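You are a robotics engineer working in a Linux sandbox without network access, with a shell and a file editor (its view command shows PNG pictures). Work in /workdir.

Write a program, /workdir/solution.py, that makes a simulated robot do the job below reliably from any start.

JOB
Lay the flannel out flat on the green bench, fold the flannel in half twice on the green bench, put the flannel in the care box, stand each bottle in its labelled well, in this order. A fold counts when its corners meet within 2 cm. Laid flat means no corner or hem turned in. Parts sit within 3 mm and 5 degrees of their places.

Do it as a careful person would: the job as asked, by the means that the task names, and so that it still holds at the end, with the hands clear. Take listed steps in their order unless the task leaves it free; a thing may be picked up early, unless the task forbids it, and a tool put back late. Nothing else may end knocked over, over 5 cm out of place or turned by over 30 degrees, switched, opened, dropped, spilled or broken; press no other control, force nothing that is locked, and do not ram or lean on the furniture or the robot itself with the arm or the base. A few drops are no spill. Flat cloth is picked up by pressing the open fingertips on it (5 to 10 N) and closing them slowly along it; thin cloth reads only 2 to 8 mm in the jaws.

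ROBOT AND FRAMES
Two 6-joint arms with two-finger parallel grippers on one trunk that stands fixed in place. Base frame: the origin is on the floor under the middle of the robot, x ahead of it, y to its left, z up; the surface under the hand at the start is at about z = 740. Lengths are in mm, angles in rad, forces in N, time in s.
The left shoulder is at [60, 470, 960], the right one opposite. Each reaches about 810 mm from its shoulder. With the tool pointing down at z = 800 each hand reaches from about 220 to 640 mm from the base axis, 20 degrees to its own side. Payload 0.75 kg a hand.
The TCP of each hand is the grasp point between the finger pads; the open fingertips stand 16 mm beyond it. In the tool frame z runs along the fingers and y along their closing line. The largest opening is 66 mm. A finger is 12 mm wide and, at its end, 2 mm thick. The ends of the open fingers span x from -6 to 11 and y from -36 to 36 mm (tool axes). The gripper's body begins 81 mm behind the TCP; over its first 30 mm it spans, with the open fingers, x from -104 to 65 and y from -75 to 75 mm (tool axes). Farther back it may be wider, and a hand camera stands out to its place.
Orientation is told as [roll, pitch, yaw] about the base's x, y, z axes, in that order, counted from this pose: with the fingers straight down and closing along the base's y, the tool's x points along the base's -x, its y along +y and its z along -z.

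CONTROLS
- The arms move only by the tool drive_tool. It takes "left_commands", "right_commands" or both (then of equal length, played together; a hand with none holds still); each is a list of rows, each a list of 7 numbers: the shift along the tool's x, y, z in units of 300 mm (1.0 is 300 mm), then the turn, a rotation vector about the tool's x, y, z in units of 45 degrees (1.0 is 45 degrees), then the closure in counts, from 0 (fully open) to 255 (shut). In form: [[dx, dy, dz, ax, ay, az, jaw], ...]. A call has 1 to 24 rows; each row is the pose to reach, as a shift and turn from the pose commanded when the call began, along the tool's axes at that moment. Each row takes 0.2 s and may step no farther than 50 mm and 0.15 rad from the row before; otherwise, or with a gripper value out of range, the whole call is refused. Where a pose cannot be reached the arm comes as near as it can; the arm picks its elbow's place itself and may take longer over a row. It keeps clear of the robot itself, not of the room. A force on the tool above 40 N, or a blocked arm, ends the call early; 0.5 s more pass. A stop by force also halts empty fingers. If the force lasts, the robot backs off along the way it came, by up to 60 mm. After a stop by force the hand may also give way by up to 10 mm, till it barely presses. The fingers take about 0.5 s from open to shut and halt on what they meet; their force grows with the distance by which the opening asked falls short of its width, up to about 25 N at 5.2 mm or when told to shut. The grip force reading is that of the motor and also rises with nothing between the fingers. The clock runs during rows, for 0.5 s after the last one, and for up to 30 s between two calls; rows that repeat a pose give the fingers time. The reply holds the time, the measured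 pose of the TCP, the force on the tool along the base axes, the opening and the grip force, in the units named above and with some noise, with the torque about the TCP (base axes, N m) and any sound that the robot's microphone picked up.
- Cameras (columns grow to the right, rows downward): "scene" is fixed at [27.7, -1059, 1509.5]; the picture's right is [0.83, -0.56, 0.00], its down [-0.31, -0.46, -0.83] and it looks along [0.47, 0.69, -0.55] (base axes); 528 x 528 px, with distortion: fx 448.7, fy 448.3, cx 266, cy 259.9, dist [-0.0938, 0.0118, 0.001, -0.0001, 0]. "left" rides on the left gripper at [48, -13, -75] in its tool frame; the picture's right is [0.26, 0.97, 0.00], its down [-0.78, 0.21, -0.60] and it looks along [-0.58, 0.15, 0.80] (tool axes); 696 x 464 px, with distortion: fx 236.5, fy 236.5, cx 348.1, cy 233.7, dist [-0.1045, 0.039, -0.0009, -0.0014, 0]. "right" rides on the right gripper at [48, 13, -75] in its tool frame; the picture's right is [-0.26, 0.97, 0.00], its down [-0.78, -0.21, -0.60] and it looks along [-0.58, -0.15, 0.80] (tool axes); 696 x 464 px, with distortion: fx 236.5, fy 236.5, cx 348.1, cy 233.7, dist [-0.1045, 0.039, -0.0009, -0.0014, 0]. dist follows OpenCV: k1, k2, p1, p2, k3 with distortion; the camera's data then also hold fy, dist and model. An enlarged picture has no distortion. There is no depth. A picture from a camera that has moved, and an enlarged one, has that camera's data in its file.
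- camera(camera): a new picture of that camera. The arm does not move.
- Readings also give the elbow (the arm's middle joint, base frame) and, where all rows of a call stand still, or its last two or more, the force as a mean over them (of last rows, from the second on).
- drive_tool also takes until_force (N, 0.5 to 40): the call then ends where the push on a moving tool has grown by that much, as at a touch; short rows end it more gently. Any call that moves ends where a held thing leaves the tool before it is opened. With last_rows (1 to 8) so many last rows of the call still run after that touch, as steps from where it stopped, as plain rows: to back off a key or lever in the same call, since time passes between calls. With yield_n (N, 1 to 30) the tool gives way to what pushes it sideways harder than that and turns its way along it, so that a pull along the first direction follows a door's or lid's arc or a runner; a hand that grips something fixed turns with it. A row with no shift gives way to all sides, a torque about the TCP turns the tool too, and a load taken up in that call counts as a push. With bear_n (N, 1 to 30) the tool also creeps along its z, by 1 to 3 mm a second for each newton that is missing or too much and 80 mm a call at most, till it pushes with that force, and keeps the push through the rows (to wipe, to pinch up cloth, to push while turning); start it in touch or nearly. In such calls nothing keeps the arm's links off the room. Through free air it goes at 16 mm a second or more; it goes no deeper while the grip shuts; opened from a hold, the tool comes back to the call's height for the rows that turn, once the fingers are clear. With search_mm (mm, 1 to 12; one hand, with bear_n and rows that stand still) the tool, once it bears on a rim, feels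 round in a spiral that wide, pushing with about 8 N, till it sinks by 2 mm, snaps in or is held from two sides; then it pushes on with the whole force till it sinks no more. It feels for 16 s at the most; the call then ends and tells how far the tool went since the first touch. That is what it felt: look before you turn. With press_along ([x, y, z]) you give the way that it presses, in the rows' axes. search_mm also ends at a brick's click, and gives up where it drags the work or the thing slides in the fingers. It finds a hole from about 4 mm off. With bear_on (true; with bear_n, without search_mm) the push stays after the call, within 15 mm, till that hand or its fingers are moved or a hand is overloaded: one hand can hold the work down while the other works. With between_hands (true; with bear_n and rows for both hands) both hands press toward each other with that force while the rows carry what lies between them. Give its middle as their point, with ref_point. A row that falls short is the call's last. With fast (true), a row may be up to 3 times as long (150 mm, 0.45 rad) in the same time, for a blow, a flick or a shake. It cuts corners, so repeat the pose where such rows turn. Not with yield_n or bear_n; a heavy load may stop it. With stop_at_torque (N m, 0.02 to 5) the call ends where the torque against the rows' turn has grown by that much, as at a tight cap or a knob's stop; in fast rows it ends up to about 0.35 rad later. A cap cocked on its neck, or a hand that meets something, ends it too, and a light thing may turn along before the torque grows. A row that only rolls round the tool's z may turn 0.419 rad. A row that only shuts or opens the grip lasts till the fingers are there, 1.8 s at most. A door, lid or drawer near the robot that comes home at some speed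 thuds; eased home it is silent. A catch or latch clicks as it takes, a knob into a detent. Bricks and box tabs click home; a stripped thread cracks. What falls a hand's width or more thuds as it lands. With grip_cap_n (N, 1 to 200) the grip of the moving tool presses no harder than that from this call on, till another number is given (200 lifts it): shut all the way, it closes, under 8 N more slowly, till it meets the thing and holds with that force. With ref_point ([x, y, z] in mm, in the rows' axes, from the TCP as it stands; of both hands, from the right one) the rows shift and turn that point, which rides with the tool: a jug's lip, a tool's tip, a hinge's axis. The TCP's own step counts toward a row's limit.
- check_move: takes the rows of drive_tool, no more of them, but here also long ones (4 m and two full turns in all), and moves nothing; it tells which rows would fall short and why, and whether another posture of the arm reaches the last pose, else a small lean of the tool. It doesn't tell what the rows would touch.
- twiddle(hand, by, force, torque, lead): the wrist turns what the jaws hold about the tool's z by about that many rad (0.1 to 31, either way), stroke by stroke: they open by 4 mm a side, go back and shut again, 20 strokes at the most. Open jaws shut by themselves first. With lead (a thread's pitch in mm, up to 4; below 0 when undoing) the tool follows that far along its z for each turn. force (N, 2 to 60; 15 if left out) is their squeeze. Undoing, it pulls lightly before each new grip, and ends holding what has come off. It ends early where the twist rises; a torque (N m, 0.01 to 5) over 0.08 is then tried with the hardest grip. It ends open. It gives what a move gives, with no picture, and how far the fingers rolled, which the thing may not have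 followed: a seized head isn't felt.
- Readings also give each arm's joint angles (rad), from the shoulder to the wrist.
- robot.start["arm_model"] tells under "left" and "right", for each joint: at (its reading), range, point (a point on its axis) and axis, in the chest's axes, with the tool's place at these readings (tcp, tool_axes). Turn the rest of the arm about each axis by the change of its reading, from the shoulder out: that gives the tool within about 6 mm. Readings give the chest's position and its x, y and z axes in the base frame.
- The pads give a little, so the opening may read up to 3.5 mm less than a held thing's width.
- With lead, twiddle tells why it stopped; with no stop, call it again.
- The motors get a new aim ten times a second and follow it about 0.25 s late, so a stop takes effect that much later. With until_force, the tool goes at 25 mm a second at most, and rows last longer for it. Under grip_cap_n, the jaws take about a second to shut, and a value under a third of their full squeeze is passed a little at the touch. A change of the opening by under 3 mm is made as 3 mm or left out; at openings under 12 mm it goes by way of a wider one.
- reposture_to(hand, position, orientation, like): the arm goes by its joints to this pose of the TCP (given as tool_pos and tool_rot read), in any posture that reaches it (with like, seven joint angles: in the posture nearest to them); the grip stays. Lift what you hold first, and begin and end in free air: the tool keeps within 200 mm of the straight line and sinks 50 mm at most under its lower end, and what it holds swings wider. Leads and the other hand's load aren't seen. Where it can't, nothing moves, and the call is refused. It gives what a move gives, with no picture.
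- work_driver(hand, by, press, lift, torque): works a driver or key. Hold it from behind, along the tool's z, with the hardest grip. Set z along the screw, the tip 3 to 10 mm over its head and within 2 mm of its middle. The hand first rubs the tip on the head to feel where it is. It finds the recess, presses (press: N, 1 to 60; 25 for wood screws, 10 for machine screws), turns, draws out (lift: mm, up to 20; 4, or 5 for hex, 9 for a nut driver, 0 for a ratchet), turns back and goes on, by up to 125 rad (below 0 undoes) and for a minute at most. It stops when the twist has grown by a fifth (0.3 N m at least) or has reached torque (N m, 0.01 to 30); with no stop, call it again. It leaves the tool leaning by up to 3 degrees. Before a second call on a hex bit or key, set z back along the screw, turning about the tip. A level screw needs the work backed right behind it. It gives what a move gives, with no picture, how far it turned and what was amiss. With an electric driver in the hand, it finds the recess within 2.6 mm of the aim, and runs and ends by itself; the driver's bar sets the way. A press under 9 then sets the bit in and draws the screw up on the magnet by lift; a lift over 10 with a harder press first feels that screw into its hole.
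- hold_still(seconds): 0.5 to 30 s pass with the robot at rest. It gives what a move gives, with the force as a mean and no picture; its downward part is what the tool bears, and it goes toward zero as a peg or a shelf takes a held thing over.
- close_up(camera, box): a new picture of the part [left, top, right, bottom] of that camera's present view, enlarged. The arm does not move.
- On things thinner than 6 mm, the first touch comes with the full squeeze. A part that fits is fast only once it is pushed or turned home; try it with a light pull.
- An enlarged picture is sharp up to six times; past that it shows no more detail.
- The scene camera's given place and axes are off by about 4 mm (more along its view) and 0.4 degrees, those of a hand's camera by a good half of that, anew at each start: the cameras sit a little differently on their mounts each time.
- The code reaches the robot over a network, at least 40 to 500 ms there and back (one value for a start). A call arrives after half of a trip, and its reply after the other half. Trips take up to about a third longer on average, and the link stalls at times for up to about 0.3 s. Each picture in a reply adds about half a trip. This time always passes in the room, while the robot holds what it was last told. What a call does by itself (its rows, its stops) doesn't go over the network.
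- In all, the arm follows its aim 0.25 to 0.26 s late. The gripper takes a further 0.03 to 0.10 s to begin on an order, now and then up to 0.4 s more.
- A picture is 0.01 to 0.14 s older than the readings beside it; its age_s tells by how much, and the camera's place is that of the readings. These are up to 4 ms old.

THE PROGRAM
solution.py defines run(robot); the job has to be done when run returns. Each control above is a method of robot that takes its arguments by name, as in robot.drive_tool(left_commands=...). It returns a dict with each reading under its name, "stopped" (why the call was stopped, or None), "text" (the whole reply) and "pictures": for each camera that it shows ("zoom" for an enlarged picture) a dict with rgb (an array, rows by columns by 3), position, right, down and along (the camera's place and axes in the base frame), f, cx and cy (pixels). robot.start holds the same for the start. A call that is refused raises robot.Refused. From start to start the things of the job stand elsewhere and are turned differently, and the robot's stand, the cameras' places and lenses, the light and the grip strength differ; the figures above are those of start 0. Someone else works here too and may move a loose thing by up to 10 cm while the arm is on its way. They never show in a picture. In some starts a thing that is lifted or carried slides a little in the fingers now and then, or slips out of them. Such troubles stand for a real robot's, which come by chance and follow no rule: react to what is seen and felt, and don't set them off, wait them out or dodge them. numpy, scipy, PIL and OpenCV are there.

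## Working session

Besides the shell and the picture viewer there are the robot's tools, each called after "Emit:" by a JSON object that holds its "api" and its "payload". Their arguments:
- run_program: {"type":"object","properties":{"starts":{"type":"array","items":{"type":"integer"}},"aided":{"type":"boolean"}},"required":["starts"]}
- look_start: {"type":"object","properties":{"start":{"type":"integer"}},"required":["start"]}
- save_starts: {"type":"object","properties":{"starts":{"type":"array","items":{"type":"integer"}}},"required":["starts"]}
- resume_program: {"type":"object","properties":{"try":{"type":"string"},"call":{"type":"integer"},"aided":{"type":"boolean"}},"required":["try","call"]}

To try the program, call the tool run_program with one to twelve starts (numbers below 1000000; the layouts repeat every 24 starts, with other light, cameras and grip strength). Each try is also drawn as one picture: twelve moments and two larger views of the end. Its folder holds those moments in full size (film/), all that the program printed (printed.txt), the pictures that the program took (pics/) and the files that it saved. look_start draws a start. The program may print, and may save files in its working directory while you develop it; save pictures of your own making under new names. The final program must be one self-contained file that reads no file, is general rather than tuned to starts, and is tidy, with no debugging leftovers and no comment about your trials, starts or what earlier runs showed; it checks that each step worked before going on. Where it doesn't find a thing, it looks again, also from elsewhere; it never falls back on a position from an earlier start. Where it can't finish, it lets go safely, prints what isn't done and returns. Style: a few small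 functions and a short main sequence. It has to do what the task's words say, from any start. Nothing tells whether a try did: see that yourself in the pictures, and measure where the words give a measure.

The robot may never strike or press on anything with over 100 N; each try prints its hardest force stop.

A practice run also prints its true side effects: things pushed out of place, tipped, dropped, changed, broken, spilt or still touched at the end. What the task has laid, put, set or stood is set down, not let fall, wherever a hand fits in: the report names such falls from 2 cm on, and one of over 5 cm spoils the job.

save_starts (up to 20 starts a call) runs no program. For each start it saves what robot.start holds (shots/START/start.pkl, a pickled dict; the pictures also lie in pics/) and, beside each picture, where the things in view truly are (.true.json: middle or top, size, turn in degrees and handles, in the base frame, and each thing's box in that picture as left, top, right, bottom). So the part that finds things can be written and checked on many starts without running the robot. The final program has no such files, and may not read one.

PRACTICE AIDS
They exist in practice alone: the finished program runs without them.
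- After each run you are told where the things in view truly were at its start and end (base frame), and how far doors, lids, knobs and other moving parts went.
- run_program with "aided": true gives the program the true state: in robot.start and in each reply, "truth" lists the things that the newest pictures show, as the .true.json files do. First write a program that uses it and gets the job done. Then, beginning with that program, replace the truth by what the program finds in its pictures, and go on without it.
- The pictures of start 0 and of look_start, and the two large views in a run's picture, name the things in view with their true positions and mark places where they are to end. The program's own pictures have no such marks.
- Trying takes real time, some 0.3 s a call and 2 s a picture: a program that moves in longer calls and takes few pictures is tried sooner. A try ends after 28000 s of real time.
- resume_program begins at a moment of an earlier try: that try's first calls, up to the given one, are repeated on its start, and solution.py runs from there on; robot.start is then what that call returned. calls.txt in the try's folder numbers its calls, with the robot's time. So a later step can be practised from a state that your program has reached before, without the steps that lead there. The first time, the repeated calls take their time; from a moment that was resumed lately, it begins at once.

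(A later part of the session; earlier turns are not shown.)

Emit:
{"api": "run_program", "payload": {"starts": [120,121,122,123,124,125,126,127,128,129,130,131]}}

```text
start 120: the program ran to its end; ended at 1062 s after 624 calls; force stops 0; side effects: none; picture: runs/119_start120/film.png
truly, at the start (base frame, mm): flannel middle [448.0, 121.0, 763.0], its own corners [[504.0, 111.0, 741.0], [465.0, 24.0, 741.0], [409.0, 71.0, 741.0], [458.0, 191.0, 766.0]], 17% lying open; green bench top [498.0, -180.0, 740.0], turned -90.0 degrees; care box top [368.0, -444.0, 744.0], turned -90.0 degrees; polish bottle middle [713.0, -410.0, 791.0], turned 87.0 degrees; oil bottle middle [665.0, -357.0, 785.0], turned 58.0 degrees; care box middle [368.0, -470.0, 756.0], turned -90.0 degrees
truly, at the end (base frame, mm): flannel middle [367.0, -446.0, 748.0], its own corners [[293.0, -375.0, 756.0], [296.0, -370.0, 753.0], [301.0, -368.0, 747.0], [301.0, -369.0, 745.0]], 26% lying open; green bench top [498.0, -180.0, 740.0], turned -90.0 degrees; care box top [368.0, -444.0, 744.0], turned -90.0 degrees; polish bottle middle [316.0, -576.0, 795.0], turned 58.0 degrees; oil bottle middle [425.0, -575.0, 789.0], turned 32.0 degrees; blue lead middle [299.0, 550.0, 743.0]; blue plug middle [416.0, 490.0, 747.0], turned -90.0 degrees; blue plug middle [416.0, 610.0, 747.0], turned -90.0 degrees; white plug middle [410.0, 659.0, 746.0], turned -90.0 degrees; care box middle [368.0, -470.0, 756.0], turned -90.0 degrees
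[314 s, real 1252] flat [11.  7. 10.  8.]
[414 s, real 1598] uneven 19 [6.  1.1] 7.0
[414 s, real 1598] trouble the flannel is not folded evenly
[421 s, real 1614] trouble the flannel is not to be seen
[696 s, real 2776] flat [12.  7. -4. -2.]
[794 s, real 3165] uneven 12 [ 3.9 -0.6] 6.0
[834 s, real 3266] spread 10
[893 s, real 3487] uneven 11 [-0.3 -0.7] 10.0
[897 s, real 3493] spread 15

start 121: the program ran to its end; ended at 890 s after 575 calls; force stops 0; side effects: none; picture: runs/119_start121/film.png
truly, at the start (base frame, mm): flannel middle [423.0, 139.0, 761.0], its own corners [[462.0, 102.0, 741.0], [398.0, 39.0, 748.0], [372.0, 92.0, 751.0], [474.0, 277.0, 744.0]], 28% lying open; green bench top [498.0, -80.0, 740.0], turned -90.0 degrees; care box top [368.0, -344.0, 744.0], turned -90.0 degrees; polish bottle middle [543.0, -327.0, 791.0], turned -174.0 degrees; oil bottle middle [656.0, -238.0, 785.0], turned -60.0 degrees; saddle middle [408.0, -880.0, 747.0], turned -95.0 degrees; saddle middle [458.0, -880.0, 747.0], turned -91.0 degrees; height wheel middle [363.0, -945.0, 744.0], turned -90.0 degrees; saddle middle [508.0, -880.0, 747.0], turned -87.0 degrees; tailpiece middle [473.0, -935.0, 747.0], turned -92.0 degrees; saddle middle [558.0, -880.0, 747.0], turned -83.0 degrees; bridge bar middle [473.0, -995.0, 745.0], turned -88.0 degrees
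truly, at the end (base frame, mm): flannel middle [364.0, -350.0, 749.0], its own corners [[297.0, -272.0, 745.0], [297.0, -272.0, 755.0], [296.0, -281.0, 758.0], [291.0, -286.0, 755.0]], 25% lying open; green bench top [498.0, -80.0, 740.0], turned -90.0 degrees; care box top [369.0, -344.0, 744.0], turned -90.0 degrees; polish bottle middle [317.0, -475.0, 795.0], turned 169.0 degrees; oil bottle middle [429.0, -474.0, 789.0], turned -81.0 degrees; blue plug middle [416.0, 590.0, 747.0], turned -90.0 degrees; blue lead middle [299.0, 650.0, 743.0]; care box middle [369.0, -370.0, 756.0], turned -90.0 degrees; blue plug middle [416.0, 710.0, 747.0], turned -90.0 degrees; white plug middle [410.0, 759.0, 746.0], turned -90.0 degrees
[606 s, real 2108] flat [11. 10.  5.  2.]
[694 s, real 2566] uneven 6 [ 0.3 -0.4] 5.0
[726 s, real 2674] spread 16
[781 s, real 2921] uneven 13 [-1.5 -0.6] 12.0
[784 s, real 2927] spread 22
[784 s, real 2927] trouble the corners of the folded flannel do not meet
[790 s, real 2935] trouble the flannel does not lie neatly folded in the box (the corners of the folded flannel do not meet)
Not done: the flannel does not lie neatly folded in the box (the corners of the folded flannel do not meet)

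start 122: the program ran to its end; ended at 1172 s after 707 calls; force stops 0; side effects: none; picture: runs/119_start122/film.png
truly, at the start (base frame, mm): flannel middle [394.0, 102.0, 763.0], its own corners [[455.0, 103.0, 741.0], [478.0, 40.0, 763.0], [357.0, 38.0, 741.0], [364.0, 232.0, 741.0]], 24% lying open; green bench top [498.0, -130.0, 740.0], turned -90.0 degrees; care box top [368.0, -394.0, 744.0], turned -90.0 degrees; polish bottle middle [616.0, -368.0, 791.0], turned 53.0 degrees; oil bottle middle [696.0, -484.0, 785.0], turned -8.0 degrees; saddle middle [408.0, -930.0, 747.0], turned -95.0 degrees; height wheel middle [363.0, -995.0, 744.0], turned -90.0 degrees; saddle middle [458.0, -930.0, 747.0], turned -91.0 degrees; saddle middle [508.0, -930.0, 747.0], turned -87.0 degrees
truly, at the end (base frame, mm): flannel middle [367.0, -404.0, 748.0], its own corners [[292.0, -343.0, 757.0], [294.0, -332.0, 745.0], [293.0, -329.0, 747.0], [295.0, -334.0, 758.0]], 26% lying open; green bench top [498.0, -130.0, 740.0], turned -90.0 degrees; care box top [367.0, -396.0, 744.0], turned -90.0 degrees; polish bottle middle [316.0, -528.0, 795.0], turned 25.0 degrees; oil bottle middle [425.0, -527.0, 789.0], turned -19.0 degrees; care box middle [367.0, -422.0, 756.0], turned -90.0 degrees
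[680 s, real 2672] flat [ 5.  2.  2. 10.]
[776 s, real 3101] uneven 6 [ 1.9 -1.1] 6.0
[811 s, real 3209] spread 16
[876 s, real 3454] uneven 12 [-3.3 -1.1] 10.0
[879 s, real 3460] spread 20
[879 s, real 3460] trouble the corners of the folded flannel do not meet
[887 s, real 3470] trouble the flannel does not lie neatly folded in the box (the corners of the folded flannel do not meet)
Not done: the flannel does not lie neatly folded in the box (the corners of the folded flannel do not meet)
[972 s, real 3605] trouble the polish bottle does not go into its well

start 123: the program ran to its end; ended at 1504 s after 816 calls; force stops 0; side effects: ck flannel is still touched; picture: runs/119_start123/film.png
truly, at the start (base frame, mm): flannel middle [356.0, 153.0, 766.0], its own corners [[402.0, 135.0, 741.0], [339.0, 62.0, 741.0], [317.0, 112.0, 747.0], [369.0, 300.0, 752.0]], 24% lying open; green bench top [498.0, -180.0, 740.0], turned -90.0 degrees; care box top [368.0, -444.0, 744.0], turned -90.0 degrees; polish bottle middle [718.0, -466.0, 791.0], turned -119.0 degrees; oil bottle middle [625.0, -499.0, 785.0], turned -33.0 degrees; saddle middle [408.0, -980.0, 747.0], turned -95.0 degrees; height wheel middle [363.0, -1045.0, 744.0], turned -90.0 degrees; saddle middle [458.0, -980.0, 747.0], turned -91.0 degrees; care box middle [368.0, -470.0, 756.0], turned -90.0 degrees
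truly, at the end (base frame, mm): flannel middle [380.0, 40.0, 762.0], its own corners [[438.0, -108.0, 751.0], [429.0, -120.0, 750.0], [457.0, 174.0, 756.0], [442.0, 186.0, 765.0]], 41% lying open; green bench top [498.0, -180.0, 740.0], turned -90.0 degrees; care box top [368.0, -444.0, 744.0], turned -90.0 degrees; polish bottle middle [718.0, -466.0, 791.0], turned -119.0 degrees; oil bottle middle [625.0, -499.0, 785.0], turned -33.0 degrees; blue plug middle [416.0, 490.0, 747.0], turned -90.0 degrees; blue lead middle [299.0, 550.0, 743.0]; blue plug middle [416.0, 610.0, 747.0], turned -90.0 degrees
[506 s, real 1778] flat [ 8. 13.  7. 13.]
[596 s, real 2143] uneven 18 [5.7 5.1] 10.0
[596 s, real 2143] trouble the flannel is not folded evenly
[603 s, real 2159] trouble the flannel is not to be seen
[726 s, real 2624] trouble stopped in row 5 (left hand): the held thing left the tool; the commanded pose is now the measured one
[1439 s, real 4927] flat [ 7.  8. 11.  7.]
[1503 s, real 5224] CUT OFF

start 124: the program ran to its end; ended at 974 s after 543 calls; force stops 0; side effects: none; picture: runs/119_start124/film.png
truly, at the start (base frame, mm): flannel middle [460.0, 198.0, 765.0], its own corners [[501.0, 184.0, 741.0], [438.0, 103.0, 741.0], [414.0, 166.0, 742.0], [474.0, 347.0, 742.0]], 24% lying open; green bench top [498.0, -80.0, 740.0], turned -90.0 degrees; care box top [368.0, -344.0, 744.0], turned -90.0 degrees; polish bottle middle [630.0, -526.0, 791.0], turned 46.0 degrees; oil bottle middle [573.0, -292.0, 785.0], turned -140.0 degrees; care box middle [368.0, -370.0, 756.0], turned -90.0 degrees
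truly, at the end (base frame, mm): flannel middle [412.0, 4.0, 742.0], its own corners [[557.0, 165.0, 741.0], [575.0, -118.0, 747.0], [270.0, -161.0, 744.0], [261.0, 118.0, 741.0]], 96% lying open; green bench top [498.0, -80.0, 740.0], turned -90.0 degrees; care box top [371.0, -344.0, 744.0], turned -89.0 degrees; polish bottle middle [321.0, -475.0, 795.0], turned 51.0 degrees; oil bottle middle [430.0, -475.0, 789.0], turned -160.0 degrees; blue lead middle [299.0, 650.0, 743.0]; care box middle [371.0, -370.0, 756.0], turned -89.0 degrees; blue plug middle [416.0, 590.0, 747.0], turned -90.0 degrees
[412 s, real 1543] flat [ 0.  1.  1. 13.]
[522 s, real 2015] uneven 13 [2.3 1.8] 11.0
[559 s, real 2134] spread 21
[559 s, real 2134] trouble the corners of the folded flannel do not meet
[568 s, real 2151] trouble the flannel is not to be seen
[823 s, real 3197] flat [ 6.  8.  2. 12.]
[825 s, real 3204] trouble the flannel is no longer where it was
[829 s, real 3211] trouble the flannel does not lie neatly folded in the box (the flannel is no longer where it was)
Not done: the flannel does not lie neatly folded in the box (the flannel is no longer where it was)

start 125: the program ran to its end; ended at 724 s after 450 calls; force stops 0; side effects: none; picture: runs/119_start125/film.png
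truly, at the start (base frame, mm): flannel middle [389.0, 224.0, 762.0], its own corners [[458.0, 216.0, 741.0], [446.0, 133.0, 750.0], [367.0, 173.0, 741.0], [372.0, 380.0, 750.0]], 28% lying open; green bench top [548.0, -30.0, 740.0], turned -90.0 degrees; care box top [418.0, -294.0, 744.0], turned -90.0 degrees; polish bottle middle [599.0, -290.0, 791.0], turned -104.0 degrees; oil bottle middle [685.0, -476.0, 785.0], turned -107.0 degrees; saddle middle [458.0, -830.0, 747.0], turned -95.0 degrees; saddle middle [508.0, -830.0, 747.0], turned -91.0 degrees; tailpiece middle [523.0, -885.0, 747.0], turned -92.0 degrees; saddle middle [558.0, -830.0, 747.0], turned -87.0 degrees; bridge bar middle [523.0, -945.0, 745.0], turned -88.0 degrees; saddle middle [608.0, -830.0, 747.0], turned -83.0 degrees; wooden thumb rest middle [628.0, -915.0, 748.0], turned -90.0 degrees
truly, at the end (base frame, mm): flannel middle [417.0, -308.0, 749.0], its own corners [[346.0, -233.0, 750.0], [348.0, -236.0, 748.0], [348.0, -237.0, 746.0], [337.0, -245.0, 750.0]], 26% lying open; green bench top [548.0, -30.0, 740.0], turned -90.0 degrees; care box top [419.0, -295.0, 744.0], turned -90.0 degrees; polish bottle middle [367.0, -427.0, 795.0], turned -115.0 degrees; oil bottle middle [478.0, -426.0, 789.0], turned -102.0 degrees; care box middle [419.0, -321.0, 756.0], turned -90.0 degrees; blue lead middle [349.0, 700.0, 743.0]; blue plug middle [466.0, 640.0, 747.0], turned -90.0 degrees; blue plug middle [466.0, 760.0, 747.0], turned -90.0 degrees; white plug middle [460.0, 809.0, 746.0], turned -90.0 degrees
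[305 s, real 1097] flat [11.  2. -2.  4.]
[407 s, real 1516] uneven 12 [2.1 0.8] 8.0
[444 s, real 1629] spread 13
[505 s, real 1881] uneven 14 [0.9 1.8] 12.0
[511 s, real 1892] spread 16

start 126: the program ran to its end; ended at 1120 s after 640 calls; force stops 0; side effects: none; picture: runs/119_start126/film.png
truly, at the start (base frame, mm): flannel middle [501.0, 163.0, 764.0], its own corners [[552.0, 144.0, 741.0], [515.0, 48.0, 748.0], [477.0, 132.0, 750.0], [505.0, 312.0, 742.0]], 23% lying open; green bench top [548.0, -130.0, 740.0], turned -90.0 degrees; care box top [418.0, -394.0, 744.0], turned -90.0 degrees; polish bottle middle [671.0, -431.0, 791.0], turned -66.0 degrees; oil bottle middle [664.0, -347.0, 785.0], turned 124.0 degrees; saddle middle [458.0, -930.0, 747.0], turned -95.0 degrees; saddle middle [508.0, -930.0, 747.0], turned -91.0 degrees; saddle middle [558.0, -930.0, 747.0], turned -87.0 degrees; tailpiece middle [523.0, -985.0, 747.0], turned -92.0 degrees; care box middle [418.0, -420.0, 756.0], turned -90.0 degrees
truly, at the end (base frame, mm): flannel middle [427.0, -402.0, 750.0], its own corners [[369.0, -317.0, 748.0], [370.0, -324.0, 754.0], [353.0, -323.0, 747.0], [384.0, -315.0, 746.0]], 26% lying open; green bench top [548.0, -130.0, 740.0], turned -90.0 degrees; care box top [419.0, -394.0, 744.0], turned -90.0 degrees; polish bottle middle [367.0, -525.0, 795.0], turned -98.0 degrees; oil bottle middle [478.0, -524.0, 789.0], turned 105.0 degrees; blue lead middle [349.0, 600.0, 743.0]; blue plug middle [466.0, 540.0, 747.0], turned -90.0 degrees; blue plug middle [466.0, 660.0, 747.0], turned -90.0 degrees; white plug middle [460.0, 709.0, 746.0], turned -90.0 degrees; care box middle [419.0, -420.0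, 756.0], turned -90.0 degrees
[745 s, real 2798] flat [ 5.  8.  5. 10.]
[849 s, real 3163] uneven 24 [7.6 3.5] 10.0
[884 s, real 3270] spread 31
[949 s, real 3489] uneven 28 [9.1 5.4] 14.0
[949 s, real 3489] trouble the flannel is not folded evenly
[953 s, real 3497] trouble the flannel does not lie neatly folded in the box (the flannel is not folded evenly)
Not done: the flannel does not lie neatly folded in the box (the flannel is not folded evenly)

start 127: the program ran to its end; ended at 560 s after 392 calls; force stops 0; side effects: none; picture: runs/119_start127/film.png
truly, at the start (base frame, mm): flannel middle [424.0, 238.0, 760.0], its own corners [[485.0, 242.0, 741.0], [520.0, 173.0, 759.0], [385.0, 178.0, 748.0], [404.0, 365.0, 741.0]], 26% lying open; green bench top [548.0, 20.0, 740.0], turned -90.0 degrees; care box top [418.0, -244.0, 744.0], turned -90.0 degrees; polish bottle middle [605.0, -277.0, 791.0], turned -21.0 degrees; oil bottle middle [603.0, -184.0, 785.0], turned -55.0 degrees; saddle middle [458.0, -780.0, 747.0], turned -95.0 degrees; height wheel middle [413.0, -845.0, 744.0], turned -90.0 degrees; saddle middle [508.0, -780.0, 747.0], turned -91.0 degrees; tailpiece middle [523.0, -835.0, 747.0], turned -92.0 degrees; saddle middle [558.0, -780.0, 747.0], turned -87.0 degrees; bridge bar middle [523.0, -895.0, 745.0], turned -88.0 degrees; saddle middle [608.0, -780.0, 747.0], turned -83.0 degrees
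truly, at the end (base frame, mm): flannel middle [416.0, -251.0, 748.0], its own corners [[339.0, -191.0, 751.0], [340.0, -182.0, 745.0], [339.0, -181.0, 747.0], [340.0, -180.0, 750.0]], 27% lying open; green bench top [548.0, 20.0, 740.0], turned -90.0 degrees; care box top [418.0, -244.0, 744.0], turned -90.0 degrees; polish bottle middle [366.0, -375.0, 795.0], turned -18.0 degrees; oil bottle middle [475.0, -376.0, 789.0], turned -68.0 degrees; care box middle [418.0, -270.0, 756.0], turned -90.0 degrees; blue plug middle [466.0, 690.0, 747.0], turned -90.0 degrees; blue lead middle [349.0, 750.0, 743.0]
[261 s, real 1021] flat [ 2. -1.  2.  5.]
[354 s, real 1458] uneven 7 [ 0.5 -0.9] 6.0
[386 s, real 1559] spread 13
[446 s, real 1785] uneven 12 [-2.6  0.6] 10.0
[450 s, real 1791] spread 12

start 128: the program ran to its end; ended at 1006 s after 673 calls; force stops 0; side effects: none; picture: runs/119_start128/film.png
truly, at the start (base frame, mm): flannel middle [387.0, 231.0, 759.0], its own corners [[428.0, 244.0, 741.0], [416.0, 145.0, 756.0], [347.0, 181.0, 741.0], [316.0, 356.0, 741.0]], 24% lying open; green bench top [498.0, -80.0, 740.0], turned -90.0 degrees; care box top [368.0, -344.0, 744.0], turned -90.0 degrees; polish bottle middle [633.0, -211.0, 791.0], turned -65.0 degrees; oil bottle middle [541.0, -353.0, 785.0], turned -165.0 degrees; saddle middle [408.0, -880.0, 747.0], turned -95.0 degrees; saddle middle [458.0, -880.0, 747.0], turned -91.0 degrees; height wheel middle [363.0, -945.0, 744.0], turned -90.0 degrees; saddle middle [508.0, -880.0, 747.0], turned -87.0 degrees; tailpiece middle [473.0, -935.0, 747.0], turned -92.0 degrees; saddle middle [558.0, -880.0, 747.0], turned -83.0 degrees
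truly, at the end (base frame, mm): flannel middle [375.0, -347.0, 749.0], its own corners [[312.0, -273.0, 745.0], [313.0, -273.0, 747.0], [315.0, -257.0, 754.0], [314.0, -265.0, 758.0]], 26% lying open; green bench top [498.0, -80.0, 740.0], turned -90.0 degrees; care box top [367.0, -344.0, 744.0], turned -90.0 degrees; polish bottle middle [315.0, -475.0, 795.0], turned 143.0 degrees; oil bottle middle [425.0, -476.0, 789.0], turned -174.0 degrees; blue plug middle [416.0, 590.0, 747.0], turned -90.0 degrees; blue lead middle [299.0, 650.0, 743.0]; care box middle [367.0, -370.0, 756.0], turned -90.0 degrees; blue plug middle [416.0, 710.0, 747.0], turned -90.0 degrees; white plug middle [409.0, 759.0, 746.0], turned -90.0 degrees
[82 s, real 162] trouble stopped in row 4 (right hand): the held thing left the tool; the commanded pose is now the measured one
[625 s, real 2230] flat [12. 13.  7.  7.]
[724 s, real 2671] uneven 16 [3.6 4.7] 14.0
[756 s, real 2785] spread 6
[813 s, real 3016] uneven 26 [-0.2  8.4] 10.0
[813 s, real 3016] trouble the flannel is not folded evenly
[816 s, real 3023] trouble the flannel does not lie neatly folded in the box (the flannel is not folded evenly)
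Not done: the flannel does not lie neatly folded in the box (the flannel is not folded evenly)
[841 s, real 3066] trouble stopped in row 1 (right hand): the held thing left the tool; the commanded pose is now the measured one

start 129: the program ran to its end; ended at 679 s after 456 calls; force stops 0; side effects: none; picture: runs/119_start129/film.png
truly, at the start (base frame, mm): flannel middle [495.0, 362.0, 763.0], its own corners [[532.0, 371.0, 741.0], [522.0, 273.0, 741.0], [460.0, 315.0, 741.0], [453.0, 494.0, 742.0]], 25% lying open; green bench top [598.0, 20.0, 740.0], turned -90.0 degrees; care box top [468.0, -244.0, 744.0], turned -90.0 degrees; polish bottle middle [709.0, -232.0, 791.0], turned 159.0 degrees; oil bottle middle [734.0, -336.0, 785.0], turned 10.0 degrees; saddle middle [508.0, -780.0, 747.0], turned -95.0 degrees; height wheel middle [463.0, -845.0, 744.0], turned -90.0 degrees; saddle middle [558.0, -780.0, 747.0], turned -91.0 degrees; tailpiece middle [573.0, -835.0, 747.0], turned -92.0 degrees; saddle middle [608.0, -780.0, 747.0], turned -87.0 degrees; bridge bar middle [573.0, -895.0, 745.0], turned -88.0 degrees; saddle middle [658.0, -780.0, 747.0], turned -83.0 degrees
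truly, at the end (base frame, mm): flannel middle [465.0, -253.0, 748.0], its own corners [[409.0, -172.0, 748.0], [403.0, -173.0, 745.0], [393.0, -177.0, 750.0], [397.0, -176.0, 745.0]], 26% lying open; green bench top [598.0, 20.0, 740.0], turned -90.0 degrees; care box top [469.0, -244.0, 744.0], turned -90.0 degrees; polish bottle middle [417.0, -376.0, 795.0], turned -172.0 degrees; oil bottle middle [527.0, -375.0, 789.0], turned 45.0 degrees; blue lead middle [399.0, 750.0, 743.0]; care box middle [469.0, -270.0, 756.0], turned -90.0 degrees; blue plug middle [516.0, 690.0, 747.0], turned -90.0 degrees; blue plug middle [516.0, 810.0, 747.0], turned -90.0 degrees
[320 s, real 1263] flat [10.  2.  1. -2.]
[419 s, real 1644] uneven 10 [3.2 0.9] 7.0
[453 s, real 1760] spread 15
[511 s, real 1996] uneven 12 [2.4 0.7] 10.0
[516 s, real 2004] spread 13

start 130: the program ran to its end; ended at 1374 s after 776 calls; force stops 0; side effects: none; picture: runs/119_start130/film.png
truly, at the start (base frame, mm): flannel middle [456.0, 218.0, 766.0], its own corners [[498.0, 197.0, 741.0], [421.0, 123.0, 741.0], [430.0, 179.0, 741.0], [494.0, 366.0, 756.0]], 24% lying open; green bench top [598.0, -80.0, 740.0], turned -90.0 degrees; care box top [468.0, -344.0, 744.0], turned -90.0 degrees; polish bottle middle [757.0, -342.0, 791.0], turned -23.0 degrees; oil bottle middle [651.0, -315.0, 785.0], turned 169.0 degrees; saddle middle [508.0, -880.0, 747.0], turned -95.0 degrees; height wheel middle [463.0, -945.0, 744.0], turned -90.0 degrees; saddle middle [558.0, -880.0, 747.0], turned -91.0 degrees
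truly, at the end (base frame, mm): flannel middle [460.0, -346.0, 749.0], its own corners [[381.0, -284.0, 756.0], [397.0, -270.0, 746.0], [391.0, -266.0, 747.0], [393.0, -272.0, 753.0]], 27% lying open; green bench top [598.0, -80.0, 740.0], turned -90.0 degrees; care box top [468.0, -344.0, 744.0], turned -90.0 degrees; polish bottle middle [417.0, -476.0, 795.0], turned -86.0 degrees; oil bottle middle [527.0, -475.0, 789.0], turned 153.0 degrees; care box middle [468.0, -370.0, 756.0], turned -90.0 degrees; blue lead middle [399.0, 650.0, 743.0]; blue plug middle [516.0, 590.0, 747.0], turned -90.0 degrees; blue plug middle [516.0, 710.0, 747.0], turned -90.0 degrees
[973 s, real 3406] flat [ 8.  8. 12.  8.]
[1072 s, real 3773] uneven 12 [3.8 1.2] 6.0
[1108 s, real 3929] spread 16
[1169 s, real 4213] uneven 22 [7.2 2.4] 11.0
[1169 s, real 4213] trouble the flannel is not folded evenly
[1174 s, real 4220] trouble the flannel does not lie neatly folded in the box (the flannel is not folded evenly)
Not done: the flannel does not lie neatly folded in the box (the flannel is not folded evenly)

start 131: the program ran to its end; ended at 1653 s after 827 calls; force stops 0; side effects: none; picture: runs/119_start131/film.png
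truly, at the start (base frame, mm): flannel middle [526.0, 308.0, 762.0], its own corners [[567.0, 295.0, 741.0], [504.0, 212.0, 741.0], [444.0, 307.0, 745.0], [533.0, 444.0, 741.0]], 22% lying open; green bench top [548.0, -30.0, 740.0], turned -90.0 degrees; care box top [418.0, -294.0, 744.0], turned -90.0 degrees; polish bottle middle [657.0, -338.0, 791.0], turned 15.0 degrees; oil bottle middle [662.0, -428.0, 785.0], turned 119.0 degrees; saddle middle [458.0, -830.0, 747.0], turned -95.0 degrees; height wheel middle [413.0, -895.0, 744.0], turned -90.0 degrees; saddle middle [508.0, -830.0, 747.0], turned -91.0 degrees; tailpiece middle [523.0, -885.0, 747.0], turned -92.0 degrees; saddle middle [558.0, -830.0, 747.0], turned -87.0 degrees; bridge bar middle [523.0, -945.0, 745.0], turned -88.0 degrees; saddle middle [608.0, -830.0, 747.0], turned -83.0 degrees; wooden thumb rest middle [628.0, -915.0, 748.0], turned -90.0 degrees
truly, at the end (base frame, mm): flannel middle [407.0, -295.0, 749.0], its own corners [[342.0, -226.0, 747.0], [332.0, -228.0, 745.0], [324.0, -231.0, 756.0], [327.0, -229.0, 745.0]], 26% lying open; green bench top [548.0, -30.0, 740.0], turned -90.0 degrees; care box top [418.0, -294.0, 744.0], turned -90.0 degrees; polish bottle middle [367.0, -425.0, 795.0], turned 11.0 degrees; oil bottle middle [476.0, -425.0, 789.0], turned 121.0 degrees; blue lead middle [349.0, 700.0, 743.0]; care box middle [418.0, -320.0, 756.0], turned -90.0 degrees; blue plug middle [466.0, 640.0, 747.0], turned -90.0 degrees; blue plug middle [466.0, 760.0, 747.0], turned -90.0 degrees; white plug middle [460.0, 809.0, 746.0], turned -90.0 degrees
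[384 s, real 1410] flat [ 8.  7. -1.  1.]
[487 s, real 1796] uneven 13 [3.3 2.9] 11.0
[529 s, real 1906] spread 20
[529 s, real 1906] trouble the corners of the folded flannel do not meet
[538 s, real 1922] trouble the flannel is not to be seen
[588 s, real 2067] trouble stopped in row 5 (left hand): the held thing left the tool; the commanded pose is now the measured one
[1244 s, real 3967] flat [ 4.  8. 13.  4.]
[1363 s, real 4443] uneven 15 [1.9 3.6] 13.0
[1402 s, real 4585] spread 2
[1471 s, real 4854] uneven 11 [3.2 3.2] 10.0
[1477 s, real 4862] spread 2
```

```bash
cd /workdir; cp solution.py dev/test2.py; cp dev/final2.py solution.py; for d in runs/*_start12[0-9] runs/*_start13[01]; do echo "== $d"; cut -c1-120 $d/printed.txt | tr '\n' ';' | cut -c1-900; echo; done
```

```text
== runs/119_start120
[314 s, real 1252] flat [11.  7. 10.  8.];[414 s, real 1598] uneven 19 [6.  1.1] 7.0;[414 s, real 1598] trouble the flannel is not folded evenly;[421 s, real 1614] trouble the flannel is not to be seen;[696 s, real 2776] flat [12.  7. -4. -2.];[794 s, real 3165] uneven 12 [ 3.9 -0.6] 6.0;[834 s, real 3266] spread 10;[893 s, real 3487] uneven 11 [-0.3 -0.7] 10.0;[897 s, real 3493] spread 15;

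== runs/119_start121
[606 s, real 2108] flat [11. 10.  5.  2.];[694 s, real 2566] uneven 6 [ 0.3 -0.4] 5.0;[726 s, real 2674] spread 16;[781 s, real 2921] uneven 13 [-1.5 -0.6] 12.0;[784 s, real 2927] spread 22;[784 s, real 2927] trouble the corners of the folded flannel do not meet;[790 s, real 2935] trouble the flannel does not lie neatly folded in the box (the corners of the folded flannel do not m;Not done: the flannel does not lie neatly folded in the box (the corners of the folded flannel do not meet);

== runs/119_start122
[680 s, real 2672] flat [ 5.  2.  2. 10.];[776 s, real 3101] uneven 6 [ 1.9 -1.1] 6.0;[811 s, real 3209] spread 16;[876 s, real 3454] uneven 12 [-3.3 -1.1] 10.0;[879 s, real 3460] spread 20;[879 s, real 3460] trouble the corners of the folded flannel do not meet;[887 s, real 3470] trouble the flannel does not lie neatly folded in the box (the corners of the folded flannel do not m;Not done: the flannel does not lie neatly folded in the box (the corners of the folded flannel do not meet);[972 s, real 3605] trouble the polish bottle does not go into its well;

== runs/119_start123
[506 s, real 1778] flat [ 8. 13.  7. 13.];[596 s, real 2143] uneven 18 [5.7 5.1] 10.0;[596 s, real 2143] trouble the flannel is not folded evenly;[603 s, real 2159] trouble the flannel is not to be seen;[726 s, real 2624] trouble stopped in row 5 (left hand): the held thing left the tool; the commanded pose is now the mea;[1439 s, real 4927] flat [ 7.  8. 11.  7.];[1503 s, real 5224] CUT OFF;

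== runs/119_start124
[412 s, real 1543] flat [ 0.  1.  1. 13.];[522 s, real 2015] uneven 13 [2.3 1.8] 11.0;[559 s, real 2134] spread 21;[559 s, real 2134] trouble the corners of the folded flannel do not meet;[568 s, real 2151] trouble the flannel is not to be seen;[823 s, real 3197] flat [ 6.  8.  2. 12.];[825 s, real 3204] trouble the flannel is no longer where it was;[829 s, real 3211] trouble the flannel does not lie neatly folded in the box (the flannel is no longer where it was);Not done: the flannel does not lie neatly folded in the box (the flannel is no longer where it was);

== runs/119_start125
[305 s, real 1097] flat [11.  2. -2.  4.];[407 s, real 1516] uneven 12 [2.1 0.8] 8.0;[444 s, real 1629] spread 13;[505 s, real 1881] uneven 14 [0.9 1.8] 12.0;[511 s, real 1892] spread 16;

== runs/119_start126
[745 s, real 2798] flat [ 5.  8.  5. 10.];[849 s, real 3163] uneven 24 [7.6 3.5] 10.0;[884 s, real 3270] spread 31;[949 s, real 3489] uneven 28 [9.1 5.4] 14.0;[949 s, real 3489] trouble the flannel is not folded evenly;[953 s, real 3497] trouble the flannel does not lie neatly folded in the box (the flannel is not folded evenly);Not done: the flannel does not lie neatly folded in the box (the flannel is not folded evenly);

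== runs/119_start127
[261 s, real 1021] flat [ 2. -1.  2.  5.];[354 s, real 1458] uneven 7 [ 0.5 -0.9] 6.0;[386 s, real 1559] spread 13;[446 s, real 1785] uneven 12 [-2.6  0.6] 10.0;[450 s, real 1791] spread 12;

== runs/119_start128
[82 s, real 162] trouble stopped in row 4 (right hand): the held thing left the tool; the commanded pose is now the meas;[625 s, real 2230] flat [12. 13.  7.  7.];[724 s, real 2671] uneven 16 [3.6 4.7] 14.0;[756 s, real 2785] spread 6;[813 s, real 3016] uneven 26 [-0.2  8.4] 10.0;[813 s, real 3016] trouble the flannel is not folded evenly;[816 s, real 3023] trouble the flannel does not lie neatly folded in the box (the flannel is not folded evenly);Not done: the flannel does not lie neatly folded in the box (the flannel is not folded evenly);[841 s, real 3066] trouble stopped in row 1 (right hand): the held thing left the tool; the commanded pose is now the me;

== runs/119_start129
[320 s, real 1263] flat [10.  2.  1. -2.];[419 s, real 1644] uneven 10 [3.2 0.9] 7.0;[453 s, real 1760] spread 15;[511 s, real 1996] uneven 12 [2.4 0.7] 10.0;[516 s, real 2004] spread 13;

== runs/119_start130
[973 s, real 3406] flat [ 8.  8. 12.  8.];[1072 s, real 3773] uneven 12 [3.8 1.2] 6.0;[1108 s, real 3929] spread 16;[1169 s, real 4213] uneven 22 [7.2 2.4] 11.0;[1169 s, real 4213] trouble the flannel is not folded evenly;[1174 s, real 4220] trouble the flannel does not lie neatly folded in the box (the flannel is not folded evenly);Not done: the flannel does not lie neatly folded in the box (the flannel is not folded evenly);

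== runs/119_start131
[384 s, real 1410] flat [ 8.  7. -1.  1.];[487 s, real 1796] uneven 13 [3.3 2.9] 11.0;[529 s, real 1906] spread 20;[529 s, real 1906] trouble the corners of the folded flannel do not meet;[538 s, real 1922] trouble the flannel is not to be seen;[588 s, real 2067] trouble stopped in row 5 (left hand): the held thing left the tool; the commanded pose is now the mea;[1244 s, real 3967] flat [ 4.  8. 13.  4.];[1363 s, real 4443] uneven 15 [1.9 3.6] 13.0;[1402 s, real 4585] spread 2;[1471 s, real 4854] uneven 11 [3.2 3.2] 10.0;[1477 s, real 4862] spread 2;
```

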